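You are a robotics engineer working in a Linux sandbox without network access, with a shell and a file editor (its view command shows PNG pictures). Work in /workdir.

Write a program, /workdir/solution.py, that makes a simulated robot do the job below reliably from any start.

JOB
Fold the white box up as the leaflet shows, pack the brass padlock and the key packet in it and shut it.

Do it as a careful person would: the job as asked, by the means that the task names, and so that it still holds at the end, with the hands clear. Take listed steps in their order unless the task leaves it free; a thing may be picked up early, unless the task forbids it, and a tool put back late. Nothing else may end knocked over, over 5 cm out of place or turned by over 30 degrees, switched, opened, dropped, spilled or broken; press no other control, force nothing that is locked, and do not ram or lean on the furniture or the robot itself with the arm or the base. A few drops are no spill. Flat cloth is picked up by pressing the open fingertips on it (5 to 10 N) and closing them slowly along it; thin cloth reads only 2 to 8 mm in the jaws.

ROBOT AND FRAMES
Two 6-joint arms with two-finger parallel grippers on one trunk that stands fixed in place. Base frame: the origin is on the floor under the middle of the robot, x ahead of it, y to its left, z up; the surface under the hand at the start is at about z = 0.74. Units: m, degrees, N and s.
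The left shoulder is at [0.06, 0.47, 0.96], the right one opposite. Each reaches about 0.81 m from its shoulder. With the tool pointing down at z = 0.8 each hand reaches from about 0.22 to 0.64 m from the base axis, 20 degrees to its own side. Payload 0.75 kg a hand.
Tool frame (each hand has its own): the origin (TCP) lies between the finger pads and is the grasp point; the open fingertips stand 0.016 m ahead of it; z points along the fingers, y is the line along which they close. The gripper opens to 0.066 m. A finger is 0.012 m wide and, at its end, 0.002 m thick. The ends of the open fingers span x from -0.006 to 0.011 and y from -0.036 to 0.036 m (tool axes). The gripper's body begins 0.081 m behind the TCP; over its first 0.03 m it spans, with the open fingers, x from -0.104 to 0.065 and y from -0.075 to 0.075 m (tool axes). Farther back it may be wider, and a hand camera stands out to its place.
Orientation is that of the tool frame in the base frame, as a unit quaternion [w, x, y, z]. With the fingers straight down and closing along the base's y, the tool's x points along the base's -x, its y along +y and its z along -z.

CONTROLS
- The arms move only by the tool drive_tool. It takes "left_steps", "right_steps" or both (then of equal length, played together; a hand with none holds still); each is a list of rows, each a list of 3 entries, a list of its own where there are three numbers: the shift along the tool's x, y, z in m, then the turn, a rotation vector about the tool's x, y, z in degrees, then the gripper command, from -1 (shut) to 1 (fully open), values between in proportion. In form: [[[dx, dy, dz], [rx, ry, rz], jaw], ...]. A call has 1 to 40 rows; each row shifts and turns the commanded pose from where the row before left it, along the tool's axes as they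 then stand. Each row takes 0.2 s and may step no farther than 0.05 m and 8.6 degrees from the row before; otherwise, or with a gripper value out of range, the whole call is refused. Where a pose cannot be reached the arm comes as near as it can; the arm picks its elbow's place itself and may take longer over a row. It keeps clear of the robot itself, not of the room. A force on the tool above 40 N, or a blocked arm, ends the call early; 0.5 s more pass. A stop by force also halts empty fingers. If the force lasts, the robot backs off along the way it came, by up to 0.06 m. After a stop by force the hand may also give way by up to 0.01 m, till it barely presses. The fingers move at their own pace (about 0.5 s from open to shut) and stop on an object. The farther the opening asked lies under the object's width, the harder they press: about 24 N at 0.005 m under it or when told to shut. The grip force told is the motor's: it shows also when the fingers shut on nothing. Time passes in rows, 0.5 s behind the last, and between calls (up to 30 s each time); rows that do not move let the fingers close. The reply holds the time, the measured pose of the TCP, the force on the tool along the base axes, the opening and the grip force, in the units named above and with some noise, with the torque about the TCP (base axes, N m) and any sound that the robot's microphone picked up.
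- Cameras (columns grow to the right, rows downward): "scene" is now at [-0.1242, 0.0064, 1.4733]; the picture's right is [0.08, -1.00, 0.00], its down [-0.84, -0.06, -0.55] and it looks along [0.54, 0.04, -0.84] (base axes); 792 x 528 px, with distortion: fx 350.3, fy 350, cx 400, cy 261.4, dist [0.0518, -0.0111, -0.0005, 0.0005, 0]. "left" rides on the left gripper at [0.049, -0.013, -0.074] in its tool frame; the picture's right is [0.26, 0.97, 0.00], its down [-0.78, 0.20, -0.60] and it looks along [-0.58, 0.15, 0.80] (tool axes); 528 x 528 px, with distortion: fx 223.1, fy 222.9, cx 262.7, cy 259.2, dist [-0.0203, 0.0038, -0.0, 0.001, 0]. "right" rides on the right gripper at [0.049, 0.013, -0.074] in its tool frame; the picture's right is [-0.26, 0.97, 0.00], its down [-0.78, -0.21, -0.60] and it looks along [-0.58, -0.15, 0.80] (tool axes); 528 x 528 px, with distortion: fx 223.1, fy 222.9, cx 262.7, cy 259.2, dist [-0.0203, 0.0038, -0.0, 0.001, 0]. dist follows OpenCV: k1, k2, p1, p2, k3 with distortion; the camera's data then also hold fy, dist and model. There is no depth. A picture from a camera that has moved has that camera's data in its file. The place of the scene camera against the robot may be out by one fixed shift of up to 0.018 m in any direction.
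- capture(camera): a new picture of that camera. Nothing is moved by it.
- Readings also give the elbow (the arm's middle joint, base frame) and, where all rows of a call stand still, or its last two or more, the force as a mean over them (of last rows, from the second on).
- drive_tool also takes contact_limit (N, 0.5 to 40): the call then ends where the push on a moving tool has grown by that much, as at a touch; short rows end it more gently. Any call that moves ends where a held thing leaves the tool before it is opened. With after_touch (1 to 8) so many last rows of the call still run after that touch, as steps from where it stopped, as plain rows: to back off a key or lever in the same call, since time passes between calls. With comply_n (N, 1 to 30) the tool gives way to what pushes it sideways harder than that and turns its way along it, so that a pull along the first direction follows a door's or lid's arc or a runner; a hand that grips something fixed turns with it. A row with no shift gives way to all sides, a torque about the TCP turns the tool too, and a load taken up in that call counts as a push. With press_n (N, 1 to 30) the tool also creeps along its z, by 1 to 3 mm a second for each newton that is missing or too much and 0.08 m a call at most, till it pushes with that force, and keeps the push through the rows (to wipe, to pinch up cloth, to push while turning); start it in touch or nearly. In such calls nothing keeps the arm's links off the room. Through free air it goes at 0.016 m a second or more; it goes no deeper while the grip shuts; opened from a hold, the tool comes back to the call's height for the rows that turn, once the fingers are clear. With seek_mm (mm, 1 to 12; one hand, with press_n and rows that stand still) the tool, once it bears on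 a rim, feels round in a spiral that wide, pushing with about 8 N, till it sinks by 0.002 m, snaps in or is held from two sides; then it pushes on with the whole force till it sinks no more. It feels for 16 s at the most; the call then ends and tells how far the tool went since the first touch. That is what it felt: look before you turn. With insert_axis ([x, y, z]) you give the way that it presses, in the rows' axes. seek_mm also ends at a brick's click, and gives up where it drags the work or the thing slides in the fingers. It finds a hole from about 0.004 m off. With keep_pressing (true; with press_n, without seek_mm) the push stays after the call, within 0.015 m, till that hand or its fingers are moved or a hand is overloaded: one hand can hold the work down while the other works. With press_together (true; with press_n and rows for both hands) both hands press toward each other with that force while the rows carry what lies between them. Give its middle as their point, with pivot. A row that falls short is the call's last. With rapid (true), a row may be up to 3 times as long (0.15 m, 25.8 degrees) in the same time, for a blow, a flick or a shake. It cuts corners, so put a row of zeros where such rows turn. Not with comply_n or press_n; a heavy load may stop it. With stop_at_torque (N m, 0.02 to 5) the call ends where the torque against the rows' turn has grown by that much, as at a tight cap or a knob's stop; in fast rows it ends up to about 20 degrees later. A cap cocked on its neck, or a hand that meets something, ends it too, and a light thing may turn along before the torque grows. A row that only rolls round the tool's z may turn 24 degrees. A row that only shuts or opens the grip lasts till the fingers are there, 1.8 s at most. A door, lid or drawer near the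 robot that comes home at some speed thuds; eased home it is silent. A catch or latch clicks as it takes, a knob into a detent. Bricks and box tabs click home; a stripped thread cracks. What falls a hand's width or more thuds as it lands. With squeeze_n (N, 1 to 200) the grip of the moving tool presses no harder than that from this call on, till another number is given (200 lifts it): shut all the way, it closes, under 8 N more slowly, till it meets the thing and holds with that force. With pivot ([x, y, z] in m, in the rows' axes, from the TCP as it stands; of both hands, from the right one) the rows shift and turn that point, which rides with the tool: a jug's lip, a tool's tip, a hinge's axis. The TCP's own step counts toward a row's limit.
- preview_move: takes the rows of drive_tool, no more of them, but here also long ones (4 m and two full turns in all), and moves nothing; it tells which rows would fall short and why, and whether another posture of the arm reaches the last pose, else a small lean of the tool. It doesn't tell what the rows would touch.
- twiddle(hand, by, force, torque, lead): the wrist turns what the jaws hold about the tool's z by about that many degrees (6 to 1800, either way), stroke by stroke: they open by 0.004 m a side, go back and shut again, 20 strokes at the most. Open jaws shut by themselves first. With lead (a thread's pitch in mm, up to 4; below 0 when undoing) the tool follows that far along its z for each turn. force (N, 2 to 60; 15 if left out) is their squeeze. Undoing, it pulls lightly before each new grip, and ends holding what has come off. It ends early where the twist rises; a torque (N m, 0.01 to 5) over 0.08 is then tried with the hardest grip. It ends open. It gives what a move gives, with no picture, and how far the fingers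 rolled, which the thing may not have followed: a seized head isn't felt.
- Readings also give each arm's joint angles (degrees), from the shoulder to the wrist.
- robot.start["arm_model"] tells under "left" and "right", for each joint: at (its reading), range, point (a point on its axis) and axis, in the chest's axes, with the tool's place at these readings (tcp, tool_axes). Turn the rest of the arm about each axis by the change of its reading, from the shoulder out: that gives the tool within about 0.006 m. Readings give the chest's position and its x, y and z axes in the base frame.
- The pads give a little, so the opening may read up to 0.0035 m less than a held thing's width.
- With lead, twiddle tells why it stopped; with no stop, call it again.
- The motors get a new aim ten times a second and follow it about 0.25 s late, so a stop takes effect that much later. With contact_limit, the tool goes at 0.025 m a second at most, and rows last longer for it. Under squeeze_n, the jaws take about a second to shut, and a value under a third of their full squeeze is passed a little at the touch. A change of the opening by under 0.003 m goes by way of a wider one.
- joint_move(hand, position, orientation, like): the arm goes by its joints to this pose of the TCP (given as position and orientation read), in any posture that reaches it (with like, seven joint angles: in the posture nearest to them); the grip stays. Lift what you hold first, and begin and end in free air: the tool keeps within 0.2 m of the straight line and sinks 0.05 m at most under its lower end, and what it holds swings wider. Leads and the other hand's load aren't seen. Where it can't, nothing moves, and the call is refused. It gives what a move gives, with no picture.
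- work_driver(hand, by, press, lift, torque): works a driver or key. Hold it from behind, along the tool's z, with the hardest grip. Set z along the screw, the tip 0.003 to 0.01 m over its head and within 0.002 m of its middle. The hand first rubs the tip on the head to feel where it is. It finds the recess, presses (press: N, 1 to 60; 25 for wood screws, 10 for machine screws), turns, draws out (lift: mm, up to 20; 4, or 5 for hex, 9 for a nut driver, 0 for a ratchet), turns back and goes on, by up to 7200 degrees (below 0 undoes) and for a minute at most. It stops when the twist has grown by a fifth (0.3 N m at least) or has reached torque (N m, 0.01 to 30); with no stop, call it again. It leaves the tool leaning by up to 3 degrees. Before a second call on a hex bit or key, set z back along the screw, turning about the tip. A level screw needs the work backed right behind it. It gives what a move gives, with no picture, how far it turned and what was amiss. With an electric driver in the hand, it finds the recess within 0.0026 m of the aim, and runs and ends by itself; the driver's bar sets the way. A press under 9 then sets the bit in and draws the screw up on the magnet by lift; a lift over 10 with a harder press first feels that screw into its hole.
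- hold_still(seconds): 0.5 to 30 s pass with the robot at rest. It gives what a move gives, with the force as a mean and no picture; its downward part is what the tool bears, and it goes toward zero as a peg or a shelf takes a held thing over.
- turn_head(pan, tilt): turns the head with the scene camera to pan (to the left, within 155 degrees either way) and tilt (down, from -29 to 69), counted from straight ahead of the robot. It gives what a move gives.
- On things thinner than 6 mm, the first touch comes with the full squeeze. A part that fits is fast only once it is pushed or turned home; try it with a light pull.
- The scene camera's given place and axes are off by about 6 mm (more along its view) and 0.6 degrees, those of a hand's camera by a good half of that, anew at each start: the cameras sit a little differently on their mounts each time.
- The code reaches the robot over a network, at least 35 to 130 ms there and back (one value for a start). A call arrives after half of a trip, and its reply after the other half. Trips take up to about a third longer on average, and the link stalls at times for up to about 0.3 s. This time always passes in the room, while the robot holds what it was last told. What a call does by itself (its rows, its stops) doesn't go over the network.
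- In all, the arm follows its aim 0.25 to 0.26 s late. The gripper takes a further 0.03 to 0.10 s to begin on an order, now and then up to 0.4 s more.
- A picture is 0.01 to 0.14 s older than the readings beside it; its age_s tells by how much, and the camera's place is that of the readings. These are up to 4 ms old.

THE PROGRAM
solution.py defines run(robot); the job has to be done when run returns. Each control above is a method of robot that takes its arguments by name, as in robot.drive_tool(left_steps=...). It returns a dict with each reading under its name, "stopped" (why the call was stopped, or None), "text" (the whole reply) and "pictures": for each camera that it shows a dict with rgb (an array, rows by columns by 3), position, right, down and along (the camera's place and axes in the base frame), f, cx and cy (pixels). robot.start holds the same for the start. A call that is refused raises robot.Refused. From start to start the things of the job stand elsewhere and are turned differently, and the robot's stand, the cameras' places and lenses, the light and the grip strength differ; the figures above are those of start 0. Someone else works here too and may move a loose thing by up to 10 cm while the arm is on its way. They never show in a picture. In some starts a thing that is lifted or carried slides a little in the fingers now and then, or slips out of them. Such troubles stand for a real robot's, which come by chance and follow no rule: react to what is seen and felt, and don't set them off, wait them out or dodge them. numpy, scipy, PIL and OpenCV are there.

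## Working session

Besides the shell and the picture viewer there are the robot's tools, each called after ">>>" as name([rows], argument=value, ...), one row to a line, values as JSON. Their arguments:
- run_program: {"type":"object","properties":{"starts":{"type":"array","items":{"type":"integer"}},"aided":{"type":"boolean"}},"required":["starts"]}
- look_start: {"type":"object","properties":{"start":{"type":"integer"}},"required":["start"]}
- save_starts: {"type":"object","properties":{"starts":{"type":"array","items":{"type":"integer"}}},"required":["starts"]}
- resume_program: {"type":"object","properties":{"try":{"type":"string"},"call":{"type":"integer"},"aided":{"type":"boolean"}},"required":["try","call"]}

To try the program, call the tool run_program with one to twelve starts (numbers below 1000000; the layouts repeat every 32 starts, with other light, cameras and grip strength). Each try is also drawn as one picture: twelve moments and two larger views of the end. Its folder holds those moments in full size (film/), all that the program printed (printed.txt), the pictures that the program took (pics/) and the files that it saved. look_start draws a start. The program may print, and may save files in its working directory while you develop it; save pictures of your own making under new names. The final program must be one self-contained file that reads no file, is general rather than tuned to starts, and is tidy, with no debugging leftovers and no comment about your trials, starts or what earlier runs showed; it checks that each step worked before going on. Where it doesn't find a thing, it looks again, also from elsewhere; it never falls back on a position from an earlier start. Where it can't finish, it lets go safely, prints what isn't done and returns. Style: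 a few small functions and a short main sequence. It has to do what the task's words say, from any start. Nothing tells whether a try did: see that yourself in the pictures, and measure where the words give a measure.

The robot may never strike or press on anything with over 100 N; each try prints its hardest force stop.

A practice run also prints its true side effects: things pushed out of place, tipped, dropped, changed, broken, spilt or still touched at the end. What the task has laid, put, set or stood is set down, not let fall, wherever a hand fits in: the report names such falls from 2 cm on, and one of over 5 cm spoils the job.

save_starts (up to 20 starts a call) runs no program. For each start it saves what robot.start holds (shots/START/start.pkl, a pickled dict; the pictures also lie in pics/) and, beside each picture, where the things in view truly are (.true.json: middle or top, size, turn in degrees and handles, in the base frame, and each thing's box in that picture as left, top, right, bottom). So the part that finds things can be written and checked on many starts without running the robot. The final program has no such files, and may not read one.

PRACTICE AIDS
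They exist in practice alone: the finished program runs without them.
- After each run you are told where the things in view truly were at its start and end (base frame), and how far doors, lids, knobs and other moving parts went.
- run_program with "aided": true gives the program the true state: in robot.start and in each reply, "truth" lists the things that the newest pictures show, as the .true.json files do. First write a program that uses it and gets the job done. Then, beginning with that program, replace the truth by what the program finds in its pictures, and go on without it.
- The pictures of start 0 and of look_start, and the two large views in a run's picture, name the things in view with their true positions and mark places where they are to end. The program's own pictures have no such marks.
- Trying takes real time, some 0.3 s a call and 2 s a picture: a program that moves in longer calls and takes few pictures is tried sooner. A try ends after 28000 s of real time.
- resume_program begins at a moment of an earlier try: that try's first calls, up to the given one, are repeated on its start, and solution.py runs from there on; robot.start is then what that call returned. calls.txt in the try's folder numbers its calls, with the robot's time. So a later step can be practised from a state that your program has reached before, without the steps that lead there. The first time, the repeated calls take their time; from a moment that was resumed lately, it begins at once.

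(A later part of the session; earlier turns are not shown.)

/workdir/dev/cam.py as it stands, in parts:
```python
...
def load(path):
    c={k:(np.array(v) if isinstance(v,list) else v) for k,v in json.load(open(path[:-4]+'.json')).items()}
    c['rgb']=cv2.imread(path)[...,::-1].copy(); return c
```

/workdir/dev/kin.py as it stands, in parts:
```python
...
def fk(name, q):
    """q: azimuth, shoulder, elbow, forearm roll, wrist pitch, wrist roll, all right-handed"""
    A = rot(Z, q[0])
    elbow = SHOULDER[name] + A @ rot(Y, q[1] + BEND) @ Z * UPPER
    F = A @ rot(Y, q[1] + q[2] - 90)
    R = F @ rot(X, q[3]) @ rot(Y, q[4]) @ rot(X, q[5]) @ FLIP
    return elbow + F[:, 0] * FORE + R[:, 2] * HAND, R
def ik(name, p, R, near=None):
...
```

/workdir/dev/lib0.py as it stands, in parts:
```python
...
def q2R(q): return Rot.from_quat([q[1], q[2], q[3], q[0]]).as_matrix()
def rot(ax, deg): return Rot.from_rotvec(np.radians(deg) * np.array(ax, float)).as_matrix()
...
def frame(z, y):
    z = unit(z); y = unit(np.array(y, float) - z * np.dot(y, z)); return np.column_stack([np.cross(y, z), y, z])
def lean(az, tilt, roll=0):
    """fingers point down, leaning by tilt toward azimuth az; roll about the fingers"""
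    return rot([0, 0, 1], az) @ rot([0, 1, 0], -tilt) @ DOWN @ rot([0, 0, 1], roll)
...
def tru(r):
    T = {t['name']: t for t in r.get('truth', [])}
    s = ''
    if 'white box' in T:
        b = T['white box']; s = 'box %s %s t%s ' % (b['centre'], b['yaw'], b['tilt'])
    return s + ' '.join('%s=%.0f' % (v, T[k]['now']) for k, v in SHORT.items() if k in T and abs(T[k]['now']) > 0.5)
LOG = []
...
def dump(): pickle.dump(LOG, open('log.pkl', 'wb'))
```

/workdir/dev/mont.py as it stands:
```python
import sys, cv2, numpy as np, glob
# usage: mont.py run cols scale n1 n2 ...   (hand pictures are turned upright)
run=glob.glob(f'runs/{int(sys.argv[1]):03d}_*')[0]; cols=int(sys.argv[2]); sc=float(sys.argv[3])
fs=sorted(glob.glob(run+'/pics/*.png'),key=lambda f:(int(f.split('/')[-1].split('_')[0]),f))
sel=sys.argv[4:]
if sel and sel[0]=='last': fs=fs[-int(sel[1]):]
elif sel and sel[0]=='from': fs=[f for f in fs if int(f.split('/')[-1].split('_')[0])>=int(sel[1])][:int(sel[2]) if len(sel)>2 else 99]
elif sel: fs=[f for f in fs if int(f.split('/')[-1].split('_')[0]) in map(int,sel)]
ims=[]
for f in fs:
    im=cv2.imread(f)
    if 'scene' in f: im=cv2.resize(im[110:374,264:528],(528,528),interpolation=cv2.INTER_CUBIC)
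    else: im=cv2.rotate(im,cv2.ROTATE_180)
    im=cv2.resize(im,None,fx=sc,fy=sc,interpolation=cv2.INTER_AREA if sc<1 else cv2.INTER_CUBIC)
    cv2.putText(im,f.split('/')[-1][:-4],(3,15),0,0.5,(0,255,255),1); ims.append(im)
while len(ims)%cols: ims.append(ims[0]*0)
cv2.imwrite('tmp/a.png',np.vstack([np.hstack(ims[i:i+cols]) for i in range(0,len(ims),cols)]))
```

View /workdir/tmp/a.png

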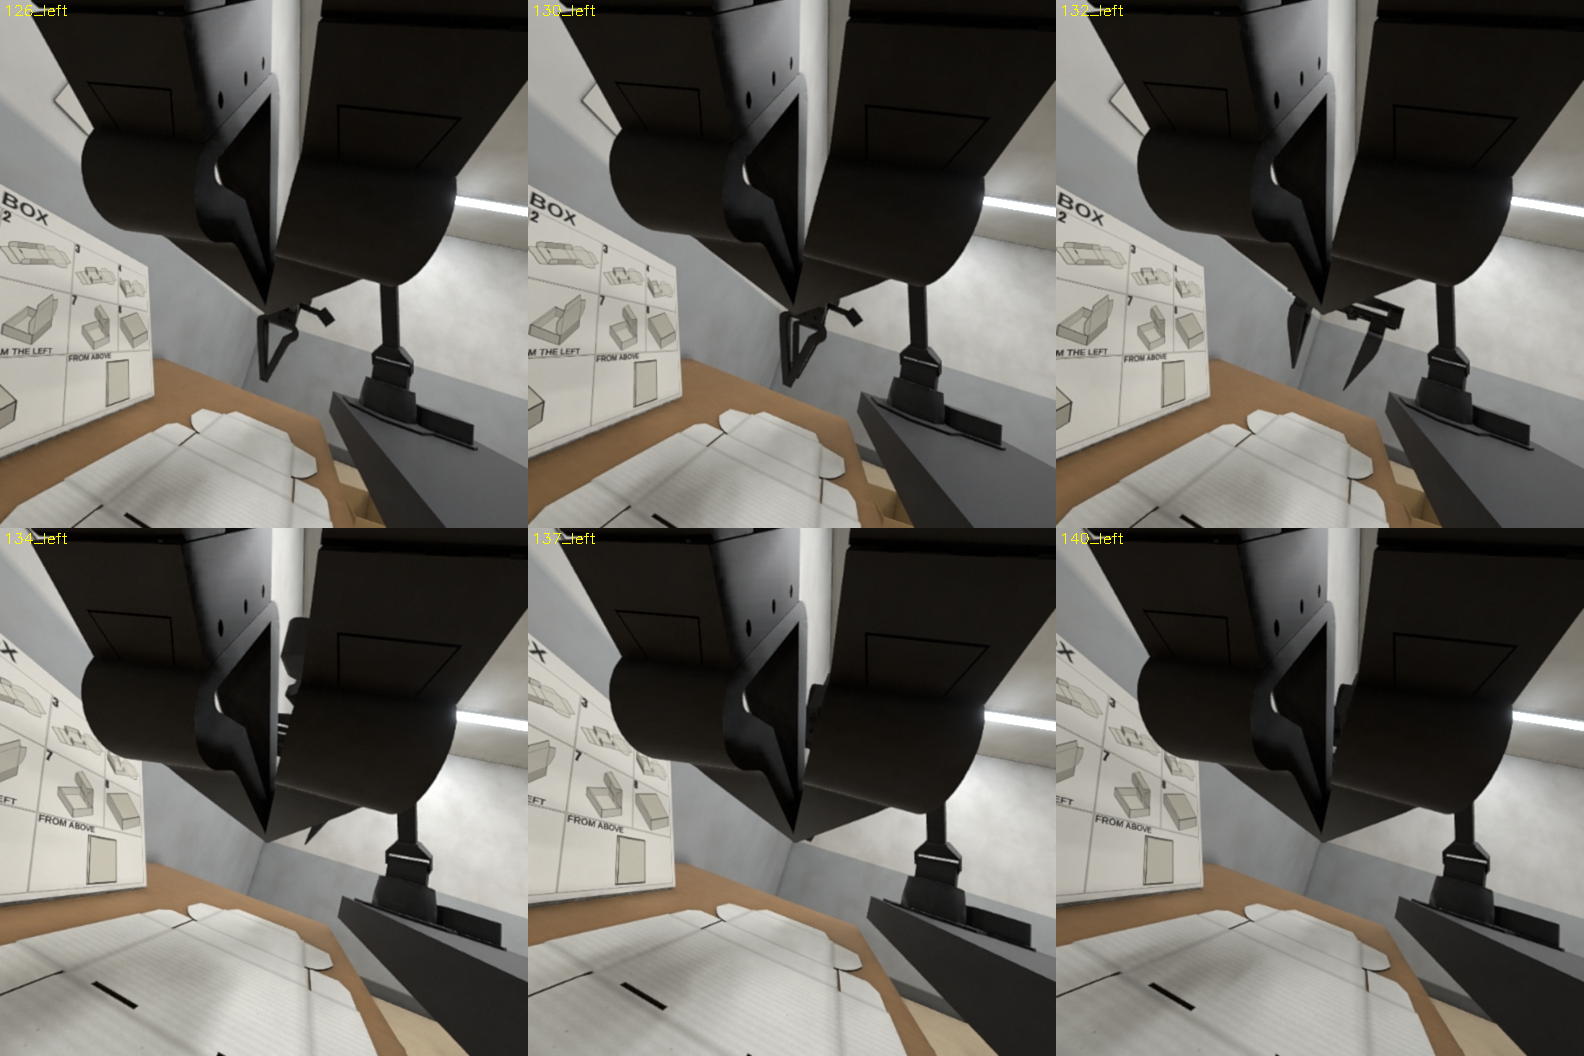

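```bash
cd /workdir; cat > dev/lib1.py <<'EOF'
PLAY = np.array([0.12, 0.7, 0.38, 0.35, 0.4, 0.4])
def rvec(A, B): return Rot.from_matrix(A.T @ B).as_rotvec(degrees=True)
class Arm:
    """poses are those of the point `tip` (tool axes)"""
    def __init__(s, robot, name):
        s.robot, s.name = robot, name
        s.tip = np.array([0.002, 0, 0.016])
        s.read(robot.start)
        s.cp, s.cR = s.mp.copy(), s.mR.copy()
        s.p, s.R = s.mp.copy(), s.mR.copy()
        s.q = ik(name, s.p, s.R, s.qm); s.lead = np.zeros(6)
        s.jaw = float(np.clip(robot.start[name + '_opening'] / 0.033 - 1, -1, 1))
    def read(s, r):
        s.mp = np.array(r[s.name + '_position']); s.mR = q2R(r[s.name + '_orientation']); s.last = r
        s.qm = np.delete(r[s.name + '_joint angles'], 2) * (np.array([-1, 1, 1, -1, 1, -1]) if s.name == 'left' else 1)
    def at(s): return s.p + s.R @ s.tip
    def mat(s): return s.mp + s.mR @ s.tip
    def plan(s, way, step=0.02, turn=5):
        rows = []
        for w in way:
            t1 = np.array(w[0], float) if w[0] is not None else s.at(); R1 = w[1] if len(w) > 1 and w[1] is not None else s.R
            if len(w) > 2 and w[2] is not None: s.jaw = w[2] / 0.033 - 1
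            t0, R0 = s.at(), s.R; rv = rvec(R0, R1)
            n = int(max(1, np.ceil(np.linalg.norm(t1 - t0) / step), np.ceil(np.linalg.norm(rv) / turn)))
            for i in range(1, n + 1):
                s.R = R0 @ Rot.from_rotvec(rv * i / n, degrees=True).as_matrix(); s.p = t0 + (t1 - t0) * i / n - s.R @ s.tip
                q = ik(s.name, s.p, s.R, s.q)
                assert q is not None, ('unreachable', s.name, s.p)
                dq = q - s.q; s.q = q
                s.lead = np.clip(s.lead + 8 * np.clip(dq, -1, 1), -PLAY, PLAY)
                cp, cR = fk(s.name, q + s.lead)
                rows.append([(s.cR.T @ (cp - s.cp)).tolist(), rvec(s.cR, cR).tolist(), s.jaw])
                s.cp, s.cR = cp, cR
        return rows
    def way(s, way, step=0.02, quiet=False, **kw):
        rows = s.plan(way, step)
        for i in range(0, len(rows), 40):
            r = s.robot.drive_tool(**{s.name + '_steps': rows[i:i + 40]}, **kw)
        s.read(r)
        extra = [l for l in r['text'].split('\n') if not l.startswith(('t:', 'left_', 'right_', 'chest', 'head pan', 'left joints', 'right joints'))]
        if not quiet or extra:
            print(s.name[0], (s.at() * 1000).round().astype(int), 'err', ((s.mat() - s.at()) * 1000).round(1), np.round(r[s.name + '_contact_force']).astype(int), tru(r), *extra)
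        return r
    def go(s, p=None, R=None, gap=None, **kw): return s.way([(p, R, gap)], **kw)
    def by(s, d, **kw): return s.go(s.at() + d, **kw)
    def snap(s, cam=None):
        r = s.robot.capture(camera=cam or s.name)
        LOG.append(dict(cam=cam or s.name, pic=r['pictures'][cam or s.name], state={k: v for k, v in s.last.items() if k != 'pictures'}, truth=r.get('truth')))
        return r
def boxframe(r):
    T = {t['name']: t for t in r['truth']}; b = T['white box']
    Rb = rot(Z, b['yaw']); c = np.array([b['centre'][0], b['centre'][1], 0.74])
    return c, Rb
EOF
cat > dev/e3.py <<'EOF'
def run(robot):
    L, R = Arm(robot, 'left'), Arm(robot, 'right')
    c, Rb = boxframe(robot.start)
    B = lambda x, y, z: c + Rb @ np.array([x, y, z]) / 1000
    L.go([0.35, 0.25, 0.95], lean(-50, 30), 0)
    R.go([0.3, -0.3, 0.95], lean(0, 0), 0)
    R.snap('scene')
    L.go(B(-20, -35, 40)); L.snap()
    for z in (10, 5, 0, -4, -8): L.go(B(-20, -35, z), step=0.004)
    gap = 0.012
    R.tip = np.array([0.002, gap / 2, 0.016])
    Rr = frame(rot(Y, -15) @ -Z, -X)
    print(Rr.round(2))
    R.go(B(155, 30, 60), Rr, gap); R.snap(); L.snap()
    for z in (15, 8, 4, 1, -2): R.go(B(155, 30, z), step=0.004)
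    R.snap()
    for x in (148, 144, 140, 137, 134): R.go(B(x, 30, -1), step=0.002)
    R.snap(); R.snap('scene')
    for a in (5, 10, 20, 30, 40):
        R.go(B(86.5 + 48 * np.cos(np.radians(a)), 30, 1 + 48 * np.sin(np.radians(a))), step=0.002)
    R.snap(); R.snap('scene')
    R.by([-0.03, 0, 0]); R.go(); R.snap()
    dump()
EOF
cat dev/lib0.py dev/kin.py dev/lib1.py dev/e3.py > solution.py
```

```text
(no output)
```

>>> run_program(starts=[22], aided=true)

```text
start 22: the program ran to its end; ended at 40 s after 36 calls; force stops 0; side effects: pk box is still touched; picture: runs/007_start22/film.png
truly, at the start (base frame, m): white box middle [0.371, -0.063, 0.741], turned 179.0 degrees; brass padlock middle [0.292, 0.151, 0.748], turned 163.0 degrees; white box inside top [0.371, -0.064, 0.743], turned 179.0 degrees; key packet middle [0.486, 0.163, 0.748], turned 175.0 degrees; white box back wall middle [0.369, -0.161, 0.741], turned to -0.0 degrees (shut 90.0, open 0.0); white box right side middle [0.258, -0.06, 0.741], turned to -0.0 degrees (shut 90.0, open 0.0); white box right back ear middle [0.256, -0.157, 0.741], turned to 0.0 degrees (shut 90.0, open 0.0); white box front wall middle [0.374, 0.036, 0.741], turned to -0.0 degrees (shut 90.0, open 0.0); white box lid middle [0.366, -0.254, 0.741], turned to -0.0 degrees (shut 90.0, open 0.0); white box left side middle [0.484, -0.065, 0.741], turned to -0.0 degrees (shut 90.0, open 0.0); white box left back ear middle [0.482, -0.163, 0.741], turned to 0.0 degrees (shut 90.0, open 0.0); white box right front ear middle [0.261, 0.038, 0.741], turned to -0.0 degrees (shut 90.0, open 0.0); white box inner wall middle [0.375, 0.095, 0.741], turned to -0.0 degrees (shut 90.0, open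 0.0); white box right lid wing middle [0.264, -0.254, 0.741], turned to 0.0 degrees (shut 90.0, open 0.0); white box wall top middle [0.374, 0.066, 0.741], turned to -0.0 degrees (shut 90.0, open 0.0); white box left lid wing middle [0.468, -0.26, 0.741], turned to 0.0 degrees (shut 90.0, open 0.0)
truly, at the end (base frame, m): white box middle [0.375, -0.069, 0.741], turned 178.0 degrees; brass padlock middle [0.292, 0.151, 0.748], turned 163.0 degrees; white box inside top [0.375, -0.071, 0.743], turned 178.0 degrees; key packet middle [0.486, 0.163, 0.748], turned 175.0 degrees; white box front wall middle [0.378, 0.029, 0.742], turned to 0.0 degrees (shut 90.0, open 0.0); white box wall top middle [0.379, 0.059, 0.742], turned to -0.0 degrees (shut 90.0, open 0.0); white box right side middle [0.262, -0.066, 0.742], turned to 0.0 degrees (shut 90.0, open 0.0); white box left side middle [0.489, -0.072, 0.742], turned to 0.0 degrees (shut 90.0, open 0.0); white box left front ear middle [0.491, 0.025, 0.742], turned to 0.0 degrees (shut 90.0, open 0.0); white box inner wall middle [0.38, 0.089, 0.742], turned to -0.0 degrees (shut 90.0, open 0.0); white box right back ear middle [0.26, -0.163, 0.742], turned to 0.0 degrees (shut 90.0, open 0.0); white box back wall middle [0.372, -0.167, 0.741], turned to 0.0 degrees (shut 90.0, open 0.0); white box right front ear middle [0.265, 0.032, 0.742], turned to 0.0 degrees (shut 90.0, open 0.0); white box left back ear middle [0.485, -0.17, 0.742], turned to 0.0 degrees (shut 90.0, open 0.0); white box right lid wing middle [0.268, -0.26, 0.742], turned to 0.0 degrees (shut 90.0, open 0.0); white box lid middle [0.37, -0.26, 0.742], turned to -0.0 degrees (shut 90.0, open 0.0)
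truly, parts that move: white box back wall turns from 90 (shut) to 0 (open) degrees: -0 at the start, -0 to -0 on the way, 0 at the end; white box right side turns from 90 (shut) to 0 (open) degrees: -0 at the start, -0 to -0 on the way, 0 at the end; white box right back ear turns from 90 (shut) to 0 (open) degrees: 0 at the start, 0 to 0 on the way, 0 at the end; white box front wall turns from 90 (shut) to 0 (open) degrees: -0 at the start, -0 to -0 on the way, 0 at the end; white box lid turns from 90 (shut) to 0 (open) degrees: -0 at the start, -0 to -0 on the way, -0 at the end; white box left side turns from 90 (shut) to 0 (open) degrees: -0 at the start, -0 to -0 on the way, 0 at the end; white box left back ear turns from 90 (shut) to 0 (open) degrees: 0 at the start, 0 to 0 on the way, 0 at the end; white box right front ear turns from 90 (shut) to 0 (open) degrees: -0 at the start, -0 to -0 on the way, 0 at the end
x [0.371, -0.063, 0.741] 179.0 t0 
r [ 300 -300  950] err [ 0.6  0.2 -1.5] [8 6 2] box [0.371, -0.063, 0.741] 179.0 t0 
l [392 -28 780] err [-3.4  3.5 -3.8] [-6 11  3] box [0.371, -0.063, 0.741] 179.0 t0 
l [392 -28 750] err [-0.1 -0.6 -1.7] [-3  7  5] box [0.371, -0.063, 0.741] 179.0 t0 
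l [392 -28 745] err [-0.4 -0.6 -1.5] [-5  8  7] box [0.371, -0.063, 0.741] 179.0 t0 
l [392 -28 740] err [ 1.5 -2.7  3.3] [-6 10 10] box [0.373, -0.065, 0.741] 178.0 t0 
l [392 -28 736] err [ 2.4 -3.9  7.4] [-5  7 12] box [0.374, -0.066, 0.741] 178.0 t0 
l [392 -28 732] err [ 3.2 -5.5 10.9] [-7 11 17] box [0.374, -0.067, 0.741] 178.0 t0 
[[ 0.   -0.97  0.26]
 [-1.    0.    0.  ]
 [-0.   -0.26 -0.97]]
r [216 -90 800] err [ 1.2 -0.2 -0. ] [-2 -8  3] box [0.375, -0.068, 0.741] 178.0 t0 
r [216 -90 755] err [ 3.3  0.  31.4] [2 3 6] box [0.375, -0.068, 0.741] 178.0 t0  right hand out of reach, approached as far as the arm can: row 5 (row 5: the arm would meet the robot's body; short by 0.003 m and 0.0 degrees)
r [216 -90 748] err [ 4.4 -1.  36.9] [ 1 -1  7] box [0.375, -0.068, 0.741] 178.0 t0  right hand out of reach, approached as far as the arm can: row 1 (row 1: the arm would meet the robot's body; short by 0.004 m and 0.0 degrees)
r [216 -90 744] err [ 4.4 -1.  40.8] [1 0 6] box [0.375, -0.068, 0.741] 178.0 t0 
r [216 -90 741] err [ 4.4 -1.  43.7] [2 0 7] box [0.375, -0.068, 0.741] 178.0 t0 
r [216 -90 738] err [ 4.4 -1.1 46.6] [1 0 7] box [0.375, -0.068, 0.741] 178.0 t0 
r [222 -90 739] err [-0.2 -3.6 43.7] [-3 -6  1] box [0.375, -0.068, 0.741] 178.0 t0 
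r [226 -90 739] err [-0.2 -4.  44. ] [-3 -7  2] box [0.375, -0.069, 0.741] 178.0 t0 
r [230 -91 739] err [-0.7 -4.8 44.4] [-4 -9  2] box [0.375, -0.069, 0.741] 178.0 t0 
r [233 -91 739] err [ 0.5 -4.1 43.7] [-3 -8  2] box [0.375, -0.069, 0.741] 178.0 t0 
r [236 -91 739] err [-0.6 -3.7 44.1] [-4 -8  3] box [0.375, -0.069, 0.741] 178.0 t0 
r [236 -91 745] err [-0.4 -4.5 43.3] [ 2  5 -6] box [0.375, -0.069, 0.741] 178.0 t0 
r [237 -91 749] err [-0.8 -4.6 42.8] [ 0  5 -7] box [0.375, -0.069, 0.741] 178.0 t0 
r [239 -91 757] err [-0.4 -3.5 43. ] [ 0  0 -9] box [0.375, -0.069, 0.741] 178.0 t0 
r [242 -91 765] err [ 0.2 -2.6 42.4] [ 0  0 -8] box [0.375, -0.069, 0.741] 178.0 t0 
r [247 -91 772] err [-0.3 -2.5 42.1] [ 1  0 -8] box [0.375, -0.069, 0.741] 178.0 t0 
r [217 -91 772] err [ 0.4 -2.3 42.3] [ 3 10 -5] box [0.375, -0.069, 0.741] 178.0 t0 
r [217 -91 772] err [ 0.4 -2.5 42.5] [ 4 10 -6] box [0.375, -0.069, 0.741] 178.0 t0
```

```bash
cd /workdir; cat > dev/e3.py <<'EOF'
def run(robot):
    L, R = Arm(robot, 'left'), Arm(robot, 'right')
    c, Rb = boxframe(robot.start)
    B = lambda x, y, z: c + Rb @ np.array([x, y, z]) / 1000
    L.go([0.35, 0.25, 0.95], lean(-50, 30), 0, quiet=True)
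    R.go([0.3, -0.3, 0.95], lean(0, 0), 0, quiet=True)
    R.snap('scene')
    L.go(B(-20, -35, 40), quiet=True)
    for z in (10, 0, -6): r = L.go(B(-20, -35, z), step=0.004, quiet=z > -6)
    c, Rb = boxframe(r)
    gap = 0.012
    R.tip = np.array([0.002, gap / 2, 0.016])
    Rr = frame(rot(Y, -15) @ -Z, Rb[:, 0])
    R.go(B(155, 30, 60), Rr, gap, quiet=True); R.snap()
    for z in (15, 4, 1, -2): R.go(B(155, 30, z), step=0.004)
    R.snap()
    for x in (144, 140, 137, 134): R.go(B(x, 30, -1), step=0.002)
    R.snap(); R.snap('scene')
    for a in (5, 10, 20, 30, 40):
        R.go(B(86.5 + 48 * np.cos(np.radians(a)), 30, 1 + 48 * np.sin(np.radians(a))), step=0.002)
    R.snap(); R.snap('scene')
    R.by([-0.03, 0, 0]); R.go(); R.snap()
    dump()
EOF
cat dev/lib0.py dev/kin.py dev/lib1.py dev/e3.py > solution.py
```

```text
(no output)
```

>>> run_program(starts=[1], aided=true)

```text
start 1: the program ran to its end; ended at 39 s after 30 calls; force stops 0; side effects: pk box is still touched; picture: runs/008_start1/film.png
truly, at the start (base frame, m): white box middle [0.422, -0.065, 0.741], turned 173.0 degrees; brass padlock middle [0.492, 0.198, 0.748], turned 16.0 degrees; white box inside top [0.422, -0.066, 0.743], turned 173.0 degrees; key packet middle [0.41, 0.216, 0.748], turned 3.0 degrees; white box right side middle [0.31, -0.051, 0.741], turned to -0.0 degrees (shut 90.0, open 0.0); white box inner wall middle [0.441, 0.092, 0.741], turned to -0.0 degrees (shut 90.0, open 0.0); white box right back ear middle [0.298, -0.148, 0.741], turned to 0.0 degrees (shut 90.0, open 0.0); white box right front ear middle [0.322, 0.046, 0.741], turned to -0.0 degrees (shut 90.0, open 0.0); white box back wall middle [0.41, -0.162, 0.741],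 turned to -0.0 degrees (shut 90.0, open 0.0); white box wall top middle [0.438, 0.063, 0.741], turned to -0.0 degrees (shut 90.0, open 0.0); white box front wall middle [0.434, 0.033, 0.741], turned to -0.0 degrees (shut 90.0, open 0.0); white box right lid wing middle [0.298, -0.245, 0.741], turned to 0.0 degrees (shut 90.0, open 0.0); white box left side middle [0.535, -0.078, 0.741], turned to -0.0 degrees (shut 90.0, open 0.0); white box lid middle [0.399, -0.254, 0.741], turned to 0.0 degrees (shut 90.0, open 0.0); white box left back ear middle [0.523, -0.175, 0.741], turned to 0.0 degrees (shut 90.0, open 0.0); white box left front ear middle [0.546, 0.019, 0.741], turned to -0.0 degrees (shut 90.0, open 0.0)
truly, at the end (base frame, m): white box middle [0.427, -0.071, 0.741], turned 173.0 degrees; brass padlock middle [0.492, 0.198, 0.748], turned 16.0 degrees; white box inside top [0.427, -0.073, 0.743], turned 173.0 degrees; key packet middle [0.41, 0.216, 0.748], turned 3.0 degrees; white box front wall middle [0.44, 0.026, 0.742], turned to 0.0 degrees (shut 90.0, open 0.0); white box wall top middle [0.444, 0.056, 0.742], turned to -0.0 degrees (shut 90.0, open 0.0); white box right side middle [0.315, -0.057, 0.742], turned to 0.1 degrees (shut 90.0, open 0.0); white box right back ear middle [0.303, -0.154, 0.742], turned to 0.0 degrees (shut 90.0, open 0.0); white box left side middle [0.539, -0.085, 0.742], turned to 0.1 degrees (shut 90.0, open 0.0); white box inner wall middle [0.447, 0.085, 0.742], turned to -0.0 degrees (shut 90.0, open 0.0); white box right front ear middle [0.328, 0.04, 0.742], turned to 0.0 degrees (shut 90.0, open 0.0); white box back wall middle [0.415, -0.169, 0.741], turned to 0.0 degrees (shut 90.0, open 0.0); white box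 left back ear middle [0.527, -0.182, 0.742], turned to 0.1 degrees (shut 90.0, open 0.0); white box right lid wing middle [0.301, -0.251, 0.742], turned to 0.0 degrees (shut 90.0, open 0.0); white box lid middle [0.403, -0.261, 0.742], turned to -0.0 degrees (shut 90.0, open 0.0); white box left lid wing middle [0.504, -0.277, 0.742], turned to 0.0 degrees (shut 90.0, open 0.0)
truly, parts that move: white box right side turns from 90 (shut) to 0 (open) degrees: -0 at the start, -0 to 0.1 on the way, 0.1 at the end; white box inner wall turns from 90 (shut) to 0 (open) degrees: -0 at the start, -0 to -0 on the way, -0 at the end; white box right back ear turns from 90 (shut) to 0 (open) degrees: 0 at the start, 0 to 0 on the way, 0 at the end; white box right front ear turns from 90 (shut) to 0 (open) degrees: -0 at the start, -0 to -0 on the way, 0 at the end; white box back wall turns from 90 (shut) to 0 (open) degrees: -0 at the start, -0 to -0 on the way, 0 at the end; white box wall top turns from 90 (shut) to 0 (open) degrees: -0 at the start, -0 to -0 on the way, -0 at the end; white box front wall turns from 90 (shut) to 0 (open) degrees: -0 at the start, -0 to -0 on the way, 0 at the end; white box right lid wing turns from 90 (shut) to 0 (open) degrees: 0 at the start, 0 to 0 on the way, 0 at the end
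l [446 -33 734] err [ 6.2 -6.8 16.9] [-8 13 18] box [0.426, -0.07, 0.741] 173.0 t0 
r [268 -81 755] err [1.1 0.7 5.5] [1 3 4] box [0.427, -0.07, 0.741] 173.0 t0  right hand out of reach, approached as far as the arm can: row 12 (row 12: the arm would meet the robot's body; short by 0.004 m and 0.0 degrees)
r [268 -81 744] err [ 1.1  0.5 16.3] [1 2 4] box [0.427, -0.07, 0.741] 173.0 t0  right hand out of reach, approached as far as the arm can: row 1 (row 1: the arm would meet the robot's body; short by 0.003 m and 0.0 degrees)
r [268 -81 741] err [ 1.   0.3 19.1] [0 2 4] box [0.427, -0.071, 0.741] 173.0 t0 
r [268 -81 738] err [ 0.9  0.2 22. ] [1 2 5] box [0.427, -0.071, 0.741] 173.0 t0 
r [279 -82 739] err [-0.9 -4.2 19.3] [ -5 -10   2] box [0.427, -0.071, 0.741] 173.0 t0 
r [283 -83 739] err [-1.3 -4.  20.3] [ -4 -10   2] box [0.427, -0.071, 0.741] 173.0 t0 
r [286 -83 739] err [-1.6 -3.9 19.5] [-3 -8  3] box [0.427, -0.071, 0.741] 173.0 t0 
r [289 -83 739] err [-0.9 -3.8 20.2] [ -5 -10   3] box [0.427, -0.071, 0.741] 173.0 t0 
r [289 -83 745] err [-0.3 -3.1 18.8] [ 2  5 -8] box [0.427, -0.071, 0.741] 173.0 t0 
r [290 -83 749] err [-1.1 -4.  17.9] [-2  0 -8] box [0.427, -0.071, 0.741] 173.0 t0 
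r [292 -84 757] err [-1.1 -2.2 19.4] [ 0  1 -8] box [0.427, -0.071, 0.741] 173.0 t0 
r [295 -84 765] err [-2.1 -3.8 19.5] [-1  0 -7] box [0.427, -0.071, 0.741] 173.0 t0 
r [300 -85 772] err [-1.5 -3.2 20. ] [ 0 -1 -7] box [0.427, -0.071, 0.741] 173.0 t0 
r [270 -85 772] err [ 0.7 -1.1 21.3] [ 5 12 -5] box [0.427, -0.071, 0.741] 173.0 t0 
r [270 -85 772] err [ 0.8 -1.1 21.4] [ 5 12 -5] box [0.427, -0.071, 0.741] 173.0 t0
```

```bash
cd /workdir; cat > dev/e4.py <<'EOF'
import re
def run(robot):
    L, R = Arm(robot, 'left'), Arm(robot, 'right')
    L.go([0.35, 0.45, 0.95], lean(0, 0), 0, quiet=True)
    R.go([0.42, -0.2, 0.85], lean(45, 0), 0, quiet=True)
    out = []
    for y in (-0.08, -0.3):
      for z in (0.74, 0.79):
        for az, tilt in [(0, 0), (0, 15), (0, 30), (0, 45), (45, 30), (90, 0), (90, 30), (90, 45), (180, 15)]:
          for roll in (0, 90, -90):
            if y != -0.08 and (z != 0.74 or roll == -90): continue
            Rt = lean(az, tilt, roll) if az != 180 else lean(0, -tilt, roll)
            p = np.array([0.42, y, z]) - Rt[:, 2] * 0.016
            rows = [[(R.cR.T @ (p - R.cp)).tolist(), rvec(R.cR, Rt).tolist(), -1]] + [[(Rt.T @ [-0.007, 0, 0]).tolist(), [0, 0, 0], -1]] * 39
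            t = robot.preview_move(right_steps=rows)['text']
            m = re.search(r'\(row (\d+): ([^;]*);', t)
            out.append((y, z, az, tilt, roll, t))
    pickle.dump(out, open('prev.pkl', 'wb'))
EOF
cat dev/lib0.py dev/kin.py dev/lib1.py dev/e4.py > solution.py
```

```text
(no output)
```

>>> run_program(starts=[1])

```text
start 1: the program ran to its end; ended at 12 s after 74 calls; force stops 0; side effects: none; picture: runs/009_start1/film.png
truly, at the start (base frame, m): white box middle [0.422, -0.065, 0.741], turned 173.0 degrees; brass padlock middle [0.492, 0.198, 0.748], turned 16.0 degrees; white box inside top [0.422, -0.066, 0.743], turned 173.0 degrees; key packet middle [0.41, 0.216, 0.748], turned 3.0 degrees; white box right side middle [0.31, -0.051, 0.741], turned to -0.0 degrees (shut 90.0, open 0.0); white box inner wall middle [0.441, 0.092, 0.741], turned to -0.0 degrees (shut 90.0, open 0.0); white box right back ear middle [0.298, -0.148, 0.741], turned to 0.0 degrees (shut 90.0, open 0.0); white box right front ear middle [0.322, 0.046, 0.741], turned to -0.0 degrees (shut 90.0, open 0.0); white box back wall middle [0.41, -0.162, 0.741], turned to -0.0 degrees (shut 90.0, open 0.0); white box wall top middle [0.438, 0.063, 0.741], turned to -0.0 degrees (shut 90.0, open 0.0); white box front wall middle [0.434, 0.033, 0.741], turned to -0.0 degrees (shut 90.0, open 0.0); white box right lid wing middle [0.298, -0.245, 0.741], turned to 0.0 degrees (shut 90.0, open 0.0); white box left side middle [0.535, -0.078, 0.741], turned to -0.0 degrees (shut 90.0, open 0.0); white box lid middle [0.399, -0.254, 0.741], turned to 0.0 degrees (shut 90.0, open 0.0); white box left back ear middle [0.523, -0.175, 0.741],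 turned to 0.0 degrees (shut 90.0, open 0.0); white box left front ear middle [0.546, 0.019, 0.741], turned to -0.0 degrees (shut 90.0, open 0.0)
truly, at the end (base frame, m): white box middle [0.422, -0.065, 0.741], turned 173.0 degrees; brass padlock middle [0.492, 0.198, 0.748], turned 16.0 degrees; white box inside top [0.422, -0.066, 0.743], turned 173.0 degrees; key packet middle [0.41, 0.216, 0.748], turned 3.0 degrees; white box back wall middle [0.41, -0.162, 0.741], turned to -0.0 degrees (shut 90.0, open 0.0); white box lid middle [0.399, -0.254, 0.741], turned to 0.0 degrees (shut 90.0, open 0.0); white box left back ear middle [0.523, -0.175, 0.741], turned to 0.0 degrees (shut 90.0, open 0.0); white box left lid wing middle [0.5, -0.27, 0.741], turned to 0.0 degrees (shut 90.0, open 0.0); white box right back ear middle [0.298, -0.148, 0.741], turned to 0.0 degrees (shut 90.0, open 0.0); white box right lid wing middle [0.298, -0.245, 0.741], turned to 0.0 degrees (shut 90.0, open 0.0); white box lid flap middle [0.388, -0.342, 0.741], turned to 0.0 degrees (shut 90.0, open 0.0); white box left side middle [0.535, -0.078, 0.741], turned to -0.0 degrees (shut 90.0, open 0.0); white box right side middle [0.31, -0.051, 0.741], turned to -0.0 degrees (shut 90.0, open 0.0); lever key middle [0.366, 0.577, 0.781], turned -90.0 degrees; cover screw middle [0.363, 0.607, 0.765], turned 90.0 degrees; leaflet middle [0.681, -0.22, 0.873], turned -101.0 degrees
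truly, parts that move: white box right side turns from 90 (shut) to 0 (open) degrees: -0 at the start, -0 to -0 on the way, -0 at the end; white box inner wall turns from 90 (shut) to 0 (open) degrees: -0 at the start, -0 to -0 on the way, -0 at the end; white box right back ear turns from 90 (shut) to 0 (open) degrees: 0 at the start, 0 to 0 on the way, 0 at the end; white box right front ear turns from 90 (shut) to 0 (open) degrees: -0 at the start, -0 to -0 on the way, -0 at the end; white box back wall turns from 90 (shut) to 0 (open) degrees: -0 at the start, -0 to -0 on the way, -0 at the end; white box wall top turns from 90 (shut) to 0 (open) degrees: -0 at the start, -0 to -0 on the way, -0 at the end; white box front wall turns from 90 (shut) to 0 (open) degrees: -0 at the start, -0 to -0 on the way, -0 at the end; white box right lid wing turns from 90 (shut) to 0 (open) degrees: 0 at the start, 0 to 0 on the way, 0 at the end
```

```bash
cd /workdir; python3 -c "
import pickle,re,glob
o=pickle.load(open(glob.glob('runs/009*/prev.pkl')[0],'rb'))
print(o[0][-1]); print(o[7][-1])
for y,z,az,t,r,s in o:
    m=re.search(r'short: rows? (\d+)',s); w=re.search(r'\(row \d+: ([^;]*);',s)
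    print(y,z,az,t,r, round(420-7*(int(m.group(1))-2)) if m else s[:60], w.group(1)[-18:] if w and 'body' not in w.group(1) else '', end=' | ')
"
```

```text
right hand would fall short: row 29, 30, 31, 32, 33, 34, 35, 36, 37, 38, 39, 40 (row 29: the arm would meet the robot's body; short by 0.008 m and 0.0 degrees; no clear posture reaches the last pose from here)
right hand would fall short: row 1, 2, 3, 4, 5, 6, 7, 8, 9, 10, 11, 12, 13, 14, 15, 16, 17, 18, 19, 20, 21, 22, 23, 24, 25, 26, 27, 28, 29, 30, 31, 32, 33, 34, 35, 36, 37, 38, 39, 40 (row 1: joint 6 at its end (1 is at the shoulder); short by 0.004 m and 3.0 degrees; no clear posture reaches the last pose from here)
-0.08 0.74 0 0 0 231  | -0.08 0.74 0 0 90 245  | -0.08 0.74 0 0 -90 245  | -0.08 0.74 0 15 0 266  | -0.08 0.74 0 15 90 280  | -0.08 0.74 0 15 -90 280  | -0.08 0.74 0 30 0 280  | -0.08 0.74 0 30 90 427 s at the shoulder) | -0.08 0.74 0 30 -90 301  | -0.08 0.74 0 45 0 322  | -0.08 0.74 0 45 90 427 s at the shoulder) | -0.08 0.74 0 45 -90 322  | -0.08 0.74 45 30 0 273  | -0.08 0.74 45 30 90 308 s at the shoulder) | -0.08 0.74 45 30 -90 301  | -0.08 0.74 90 0 0 245  | -0.08 0.74 90 0 90 231  | -0.08 0.74 90 0 -90 203  | -0.08 0.74 90 30 0 252  | -0.08 0.74 90 30 90 238  | -0.08 0.74 90 30 -90 420 s at the shoulder) | -0.08 0.74 90 45 0 252  | -0.08 0.74 90 45 90 238  | -0.08 0.74 90 45 -90 427 s at the shoulder) | -0.08 0.74 180 15 0 189  | -0.08 0.74 180 15 90 189  | -0.08 0.74 180 15 -90 189  | -0.08 0.79 0 0 0 189  | -0.08 0.79 0 0 90 196  | -0.08 0.79 0 0 -90 196  | -0.08 0.79 0 15 0 203  | -0.08 0.79 0 15 90 238 s at the shoulder) | -0.08 0.79 0 15 -90 210  | -0.08 0.79 0 30 0 231  | -0.08 0.79 0 30 90 406 s at the shoulder) | -0.08 0.79 0 30 -90 245  | -0.08 0.79 0 45 0 294  | -0.08 0.79 0 45 90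 427 s at the shoulder) | -0.08 0.79 0 45 -90 308  | -0.08 0.79 45 30 0 231  | -0.08 0.79 45 30 90 245  | -0.08 0.79 45 30 -90 266  | -0.08 0.79 90 0 0 196  | -0.08 0.79 90 0 90 189  | -0.08 0.79 90 0 -90 196  | -0.08 0.79 90 30 0 203  | -0.08 0.79 90 30 90 203  | -0.08 0.79 90 30 -90 203  | -0.08 0.79 90 45 0 203  | -0.08 0.79 90 45 90 203  | -0.08 0.79 90 45 -90 427 s at the shoulder) | -0.08 0.79 180 15 0 189  | -0.08 0.79 180 15 90 182  | -0.08 0.79 180 15 -90 182  | -0.3 0.74 0 0 0 238  | -0.3 0.74 0 0 90 252  | -0.3 0.74 0 15 0 266  | -0.3 0.74 0 15 90 294 s at the shoulder) | -0.3 0.74 0 30 0 280  | -0.3 0.74 0 30 90 427 s at the shoulder) | -0.3 0.74 0 45 0 336 s at the shoulder) | -0.3 0.74 0 45 90 308  | -0.3 0.74 45 30 0 280  | -0.3 0.74 45 30 90 273  | -0.3 0.74 90 0 0 252  | -0.3 0.74 90 0 90 238  | -0.3 0.74 90 30 0 252  | -0.3 0.74 90 30 90 238  | -0.3 0.74 90 45 0 273 s at the shoulder) | -0.3 0.74 90 45 90 238  | -0.3 0.74 180 15 0 189  | -0.3 0.74 180 15 90 189  | 
```

```bash
cd /workdir; cat dev/lib0.py dev/kin.py dev/lib1.py dev/e3.py > solution.py
```

```text
(no output)
```

>>> run_program(starts=[7], aided=true)

```text
start 7: the program ran to its end; ended at 40 s after 30 calls; force stops 0; side effects: pk box is still touched; picture: runs/010_start7/film.png
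truly, at the start (base frame, m): white box middle [0.469, -0.047, 0.741], turned 177.0 degrees; brass padlock middle [0.374, 0.214, 0.748], turned 19.0 degrees; white box inside top [0.469, -0.049, 0.743], turned 177.0 degrees; key packet middle [0.435, 0.319, 0.748], turned -106.0 degrees; white box right side middle [0.357, -0.041, 0.741], turned to -0.0 degrees (shut 90.0, open 0.0); white box right front ear middle [0.362, 0.057, 0.741], turned to -0.0 degrees (shut 90.0, open 0.0); white box right back ear middle [0.351, -0.138, 0.741], turned to 0.0 degrees (shut 90.0, open 0.0); white box front wall middle [0.475, 0.051, 0.741], turned to -0.0 degrees (shut 90.0, open 0.0); white box back wall middle [0.464, -0.145, 0.741], turned to -0.0 degrees (shut 90.0, open 0.0); white box wall top middle [0.477, 0.081, 0.741], turned to -0.0 degrees (shut 90.0, open 0.0); white box right lid wing middle [0.356, -0.235, 0.741], turned to 0.0 degrees (shut 90.0, open 0.0); white box inner wall middle [0.479, 0.11, 0.741], turned to -0.0 degrees (shut 90.0, open 0.0); white box lid middle [0.458, -0.238, 0.741], turned to -0.0 degrees (shut 90.0, open 0.0); white box left side middle [0.582, -0.054, 0.741], turned to -0.0 degrees (shut 90.0, open 0.0); white box left front ear middle [0.588, 0.044, 0.741], turned to -0.0 degrees (shut 90.0, open 0.0); white box left back ear middle [0.577, -0.151, 0.741], turned to 0.0 degrees (shut 90.0, open 0.0)
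truly, at the end (base frame, m): white box middle [0.473, -0.051, 0.741], turned 177.0 degrees; brass padlock middle [0.374, 0.214, 0.748], turned 19.0 degrees; white box inside top [0.473, -0.053, 0.743], turned 177.0 degrees; key packet middle [0.435, 0.319, 0.748], turned -106.0 degrees; white box front wall middle [0.479, 0.047, 0.742], turned to 0.0 degrees (shut 90.0, open 0.0); white box right side middle [0.36, -0.044, 0.741], turned to 0.0 degrees (shut 90.0, open 0.0); white box right back ear middle [0.354, -0.142, 0.742], turned to 0.0 degrees (shut 90.0, open 0.0); white box wall top middle [0.48, 0.077, 0.742], turned to -0.0 degrees (shut 90.0, open 0.0); white box left side middle [0.586, -0.058, 0.742], turned to 0.0 degrees (shut 90.0, open 0.0); white box left front ear middle [0.591, 0.04, 0.742], turned to 0.0 degrees (shut 90.0, open 0.0); white box inner wall middle [0.482, 0.106, 0.742], turned to -0.0 degrees (shut 90.0, open 0.0); white box back wall middle [0.467, -0.149, 0.741], turned to 0.0 degrees (shut 90.0, open 0.0); white box right front ear middle [0.366, 0.053, 0.742], turned to 0.0 degrees (shut 90.0, open 0.0); white box left back ear middle [0.58, -0.155, 0.742], turned to 0.0 degrees (shut 90.0, open 0.0); white box right lid wing middle [0.359, -0.239, 0.742], turned to 0.0 degrees (shut 90.0, open 0.0); white box lid middle [0.461, -0.242, 0.742], turned to -0.0 degrees (shut 90.0, open 0.0)
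truly, parts that move: white box right side turns from 90 (shut) to 0 (open) degrees: -0 at the start, -0 to 0.1 on the way, 0 at the end; white box right front ear turns from 90 (shut) to 0 (open) degrees: -0 at the start, -0 to -0 on the way, 0 at the end; white box right back ear turns from 90 (shut) to 0 (open) degrees: 0 at the start, 0 to 0 on the way, 0 at the end; white box front wall turns from 90 (shut) to 0 (open) degrees: -0 at the start, -0 to -0 on the way, 0 at the end; white box back wall turns from 90 (shut) to 0 (open) degrees: -0 at the start, -0 to -0 on the way, 0 at the end; white box wall top turns from 90 (shut) to 0 (open) degrees: -0 at the start, -0 to -0 on the way, -0 at the end; white box right lid wing turns from 90 (shut) to 0 (open) degrees: 0 at the start, 0 to 0 on the way, 0 at the end; white box inner wall turns from 90 (shut) to 0 (open) degrees: -0 at the start, -0 to -0 on the way, -0 at the end
l [491 -13 734] err [ 4.3 -1.6  7.6] [-10  11  13] box [0.471, -0.049, 0.741] 177.0 t0 
r [315 -71 755] err [ 0.3 -0.5  0.3] [2 0 4] box [0.472, -0.051, 0.741] 176.0 t0 
r [315 -71 744] err [-0.3 -0.9 -0.4] [-1 -2  5] box [0.472, -0.051, 0.741] 176.0 t0 
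r [315 -71 741] err [-0.8 -1.4 -0.1] [-2 -5  6] box [0.472, -0.051, 0.741] 176.0 t0 
r [315 -71 738] err [-0.7 -1.4  2.8] [ -7 -12  12] box [0.472, -0.051, 0.741] 176.0 t0 
r [326 -71 739] err [-7.1  0.9  1.5] [-10 -13  10] box [0.472, -0.051, 0.741] 176.0 t0 
r [330 -72 739] err [-9.9  1.6  1.6] [ -9 -12   9] box [0.472, -0.051, 0.741] 176.0 t0 
r [333 -72 739] err [-8.2  2.2  1.7] [-7 -8  5] box [0.472, -0.051, 0.741] 176.0 t0 
r [336 -72 739] err [-10.8   2.4   1.7] [-11 -12  10] box [0.472, -0.051, 0.741] 176.0 t0 
r [335 -72 745] err [-5.9 -0.6 -1.6] [ 3  6 -8] box [0.473, -0.051, 0.741] 177.0 t0 
r [336 -72 749] err [-2.2 -2.  -2.1] [ 1  1 -7] box [0.473, -0.051, 0.741] 177.0 t0 
r [338 -72 757] err [-2.  -1.  -1.3] [ 1  3 -8] box [0.473, -0.051, 0.741] 177.0 t0 
r [342 -72 765] err [-2.4 -0.7 -1.6] [ 1  2 -7] box [0.473, -0.051, 0.741] 177.0 t0 
r [346 -73 772] err [-3.1 -0.8 -1.8] [ 1  1 -8] box [0.473, -0.051, 0.741] 177.0 t0 
r [316 -73 772] err [-0.4 -0.9 -1. ] [ 7 12 -6] box [0.473, -0.051, 0.741] 177.0 t0 
r [316 -73 772] err [-0.4 -1.3 -1.1] [ 6 11 -5] box [0.473, -0.051, 0.741] 177.0 t0
```

```bash
cd /workdir; python3 dev/mont.py 10 3 0.9 last 7
```

```text
(no output)
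```

View /workdir/tmp/a.png

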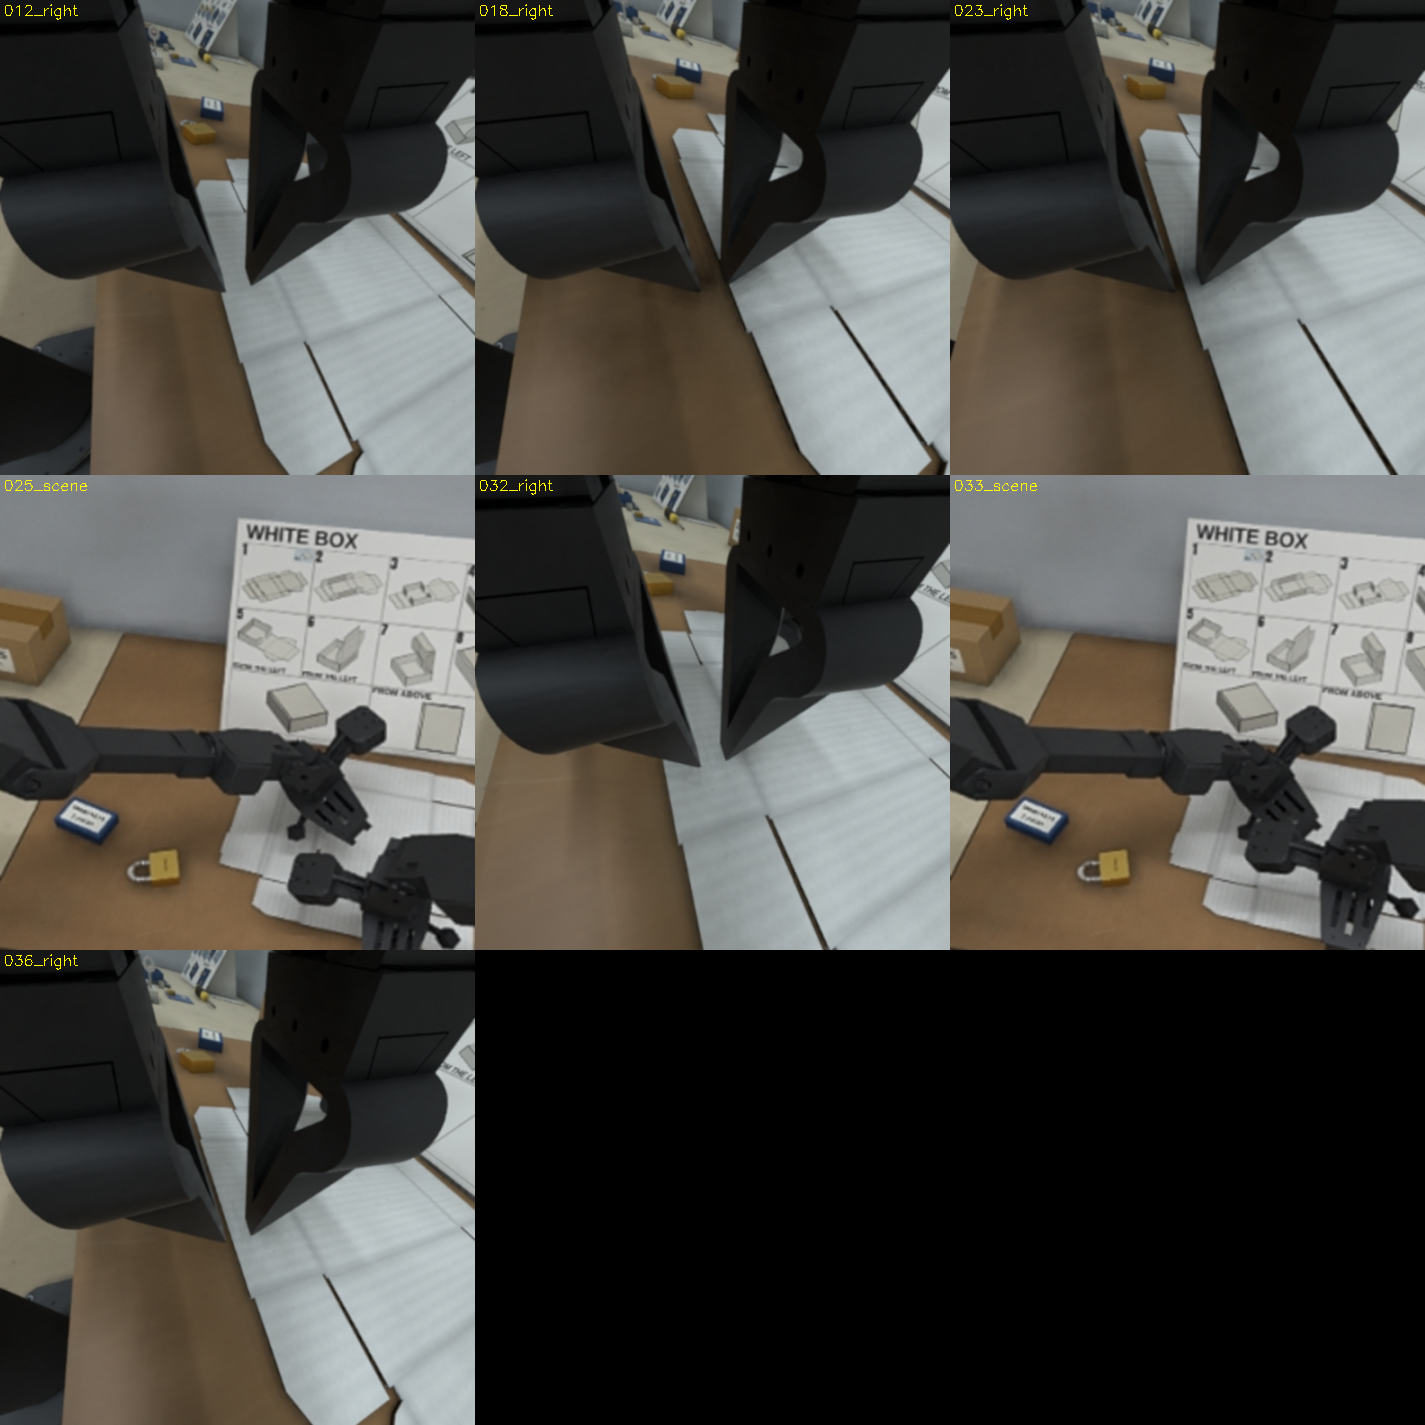

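```bash
cd /workdir; cat > dev/e3.py <<'EOF'
def run(robot):
    L, R = Arm(robot, 'left'), Arm(robot, 'right')
    c, Rb = boxframe(robot.start)
    B = lambda x, y, z: c + Rb @ np.array([x, y, z]) / 1000
    L.go([0.35, 0.25, 0.95], lean(-50, 30), 0, quiet=True)
    R.go([0.3, -0.3, 0.95], lean(0, 0), 0, quiet=True)
    R.snap('scene')
    L.go(B(-20, -35, 40), quiet=True)
    for z in (10, 0, -8): r = L.go(B(-20, -35, z), step=0.004, quiet=z > -6)
    c, Rb = boxframe(r)
    gap = 0.016
    R.tip = np.array([0.002, gap / 2, 0.016])
    Rr = frame(rot(Y, -20) @ -Z, Rb[:, 0])
    R.go(B(150, 30, 60), Rr, gap, quiet=True)
    for z in (15, 4, 1, -1): r = R.go(B(150, 30, z), step=0.004, quiet=z > 2)
    print(r['right_opening'])
    for x in (140, 136, 132, 129): R.go(B(x, 30, 0), step=0.002)
    R.snap()
    for a in (3, 6, 10, 20, 30, 40):
        R.go(B(86.5 + 43 * np.cos(np.radians(a)), 30, 1 + 43 * np.sin(np.radians(a))), step=0.002)
    R.snap()
    R.by([-0.03, 0, 0]); R.go(); R.snap()
    dump()
EOF
cat dev/lib0.py dev/kin.py dev/lib1.py dev/e3.py > solution.py
```

```text
(no output)
```

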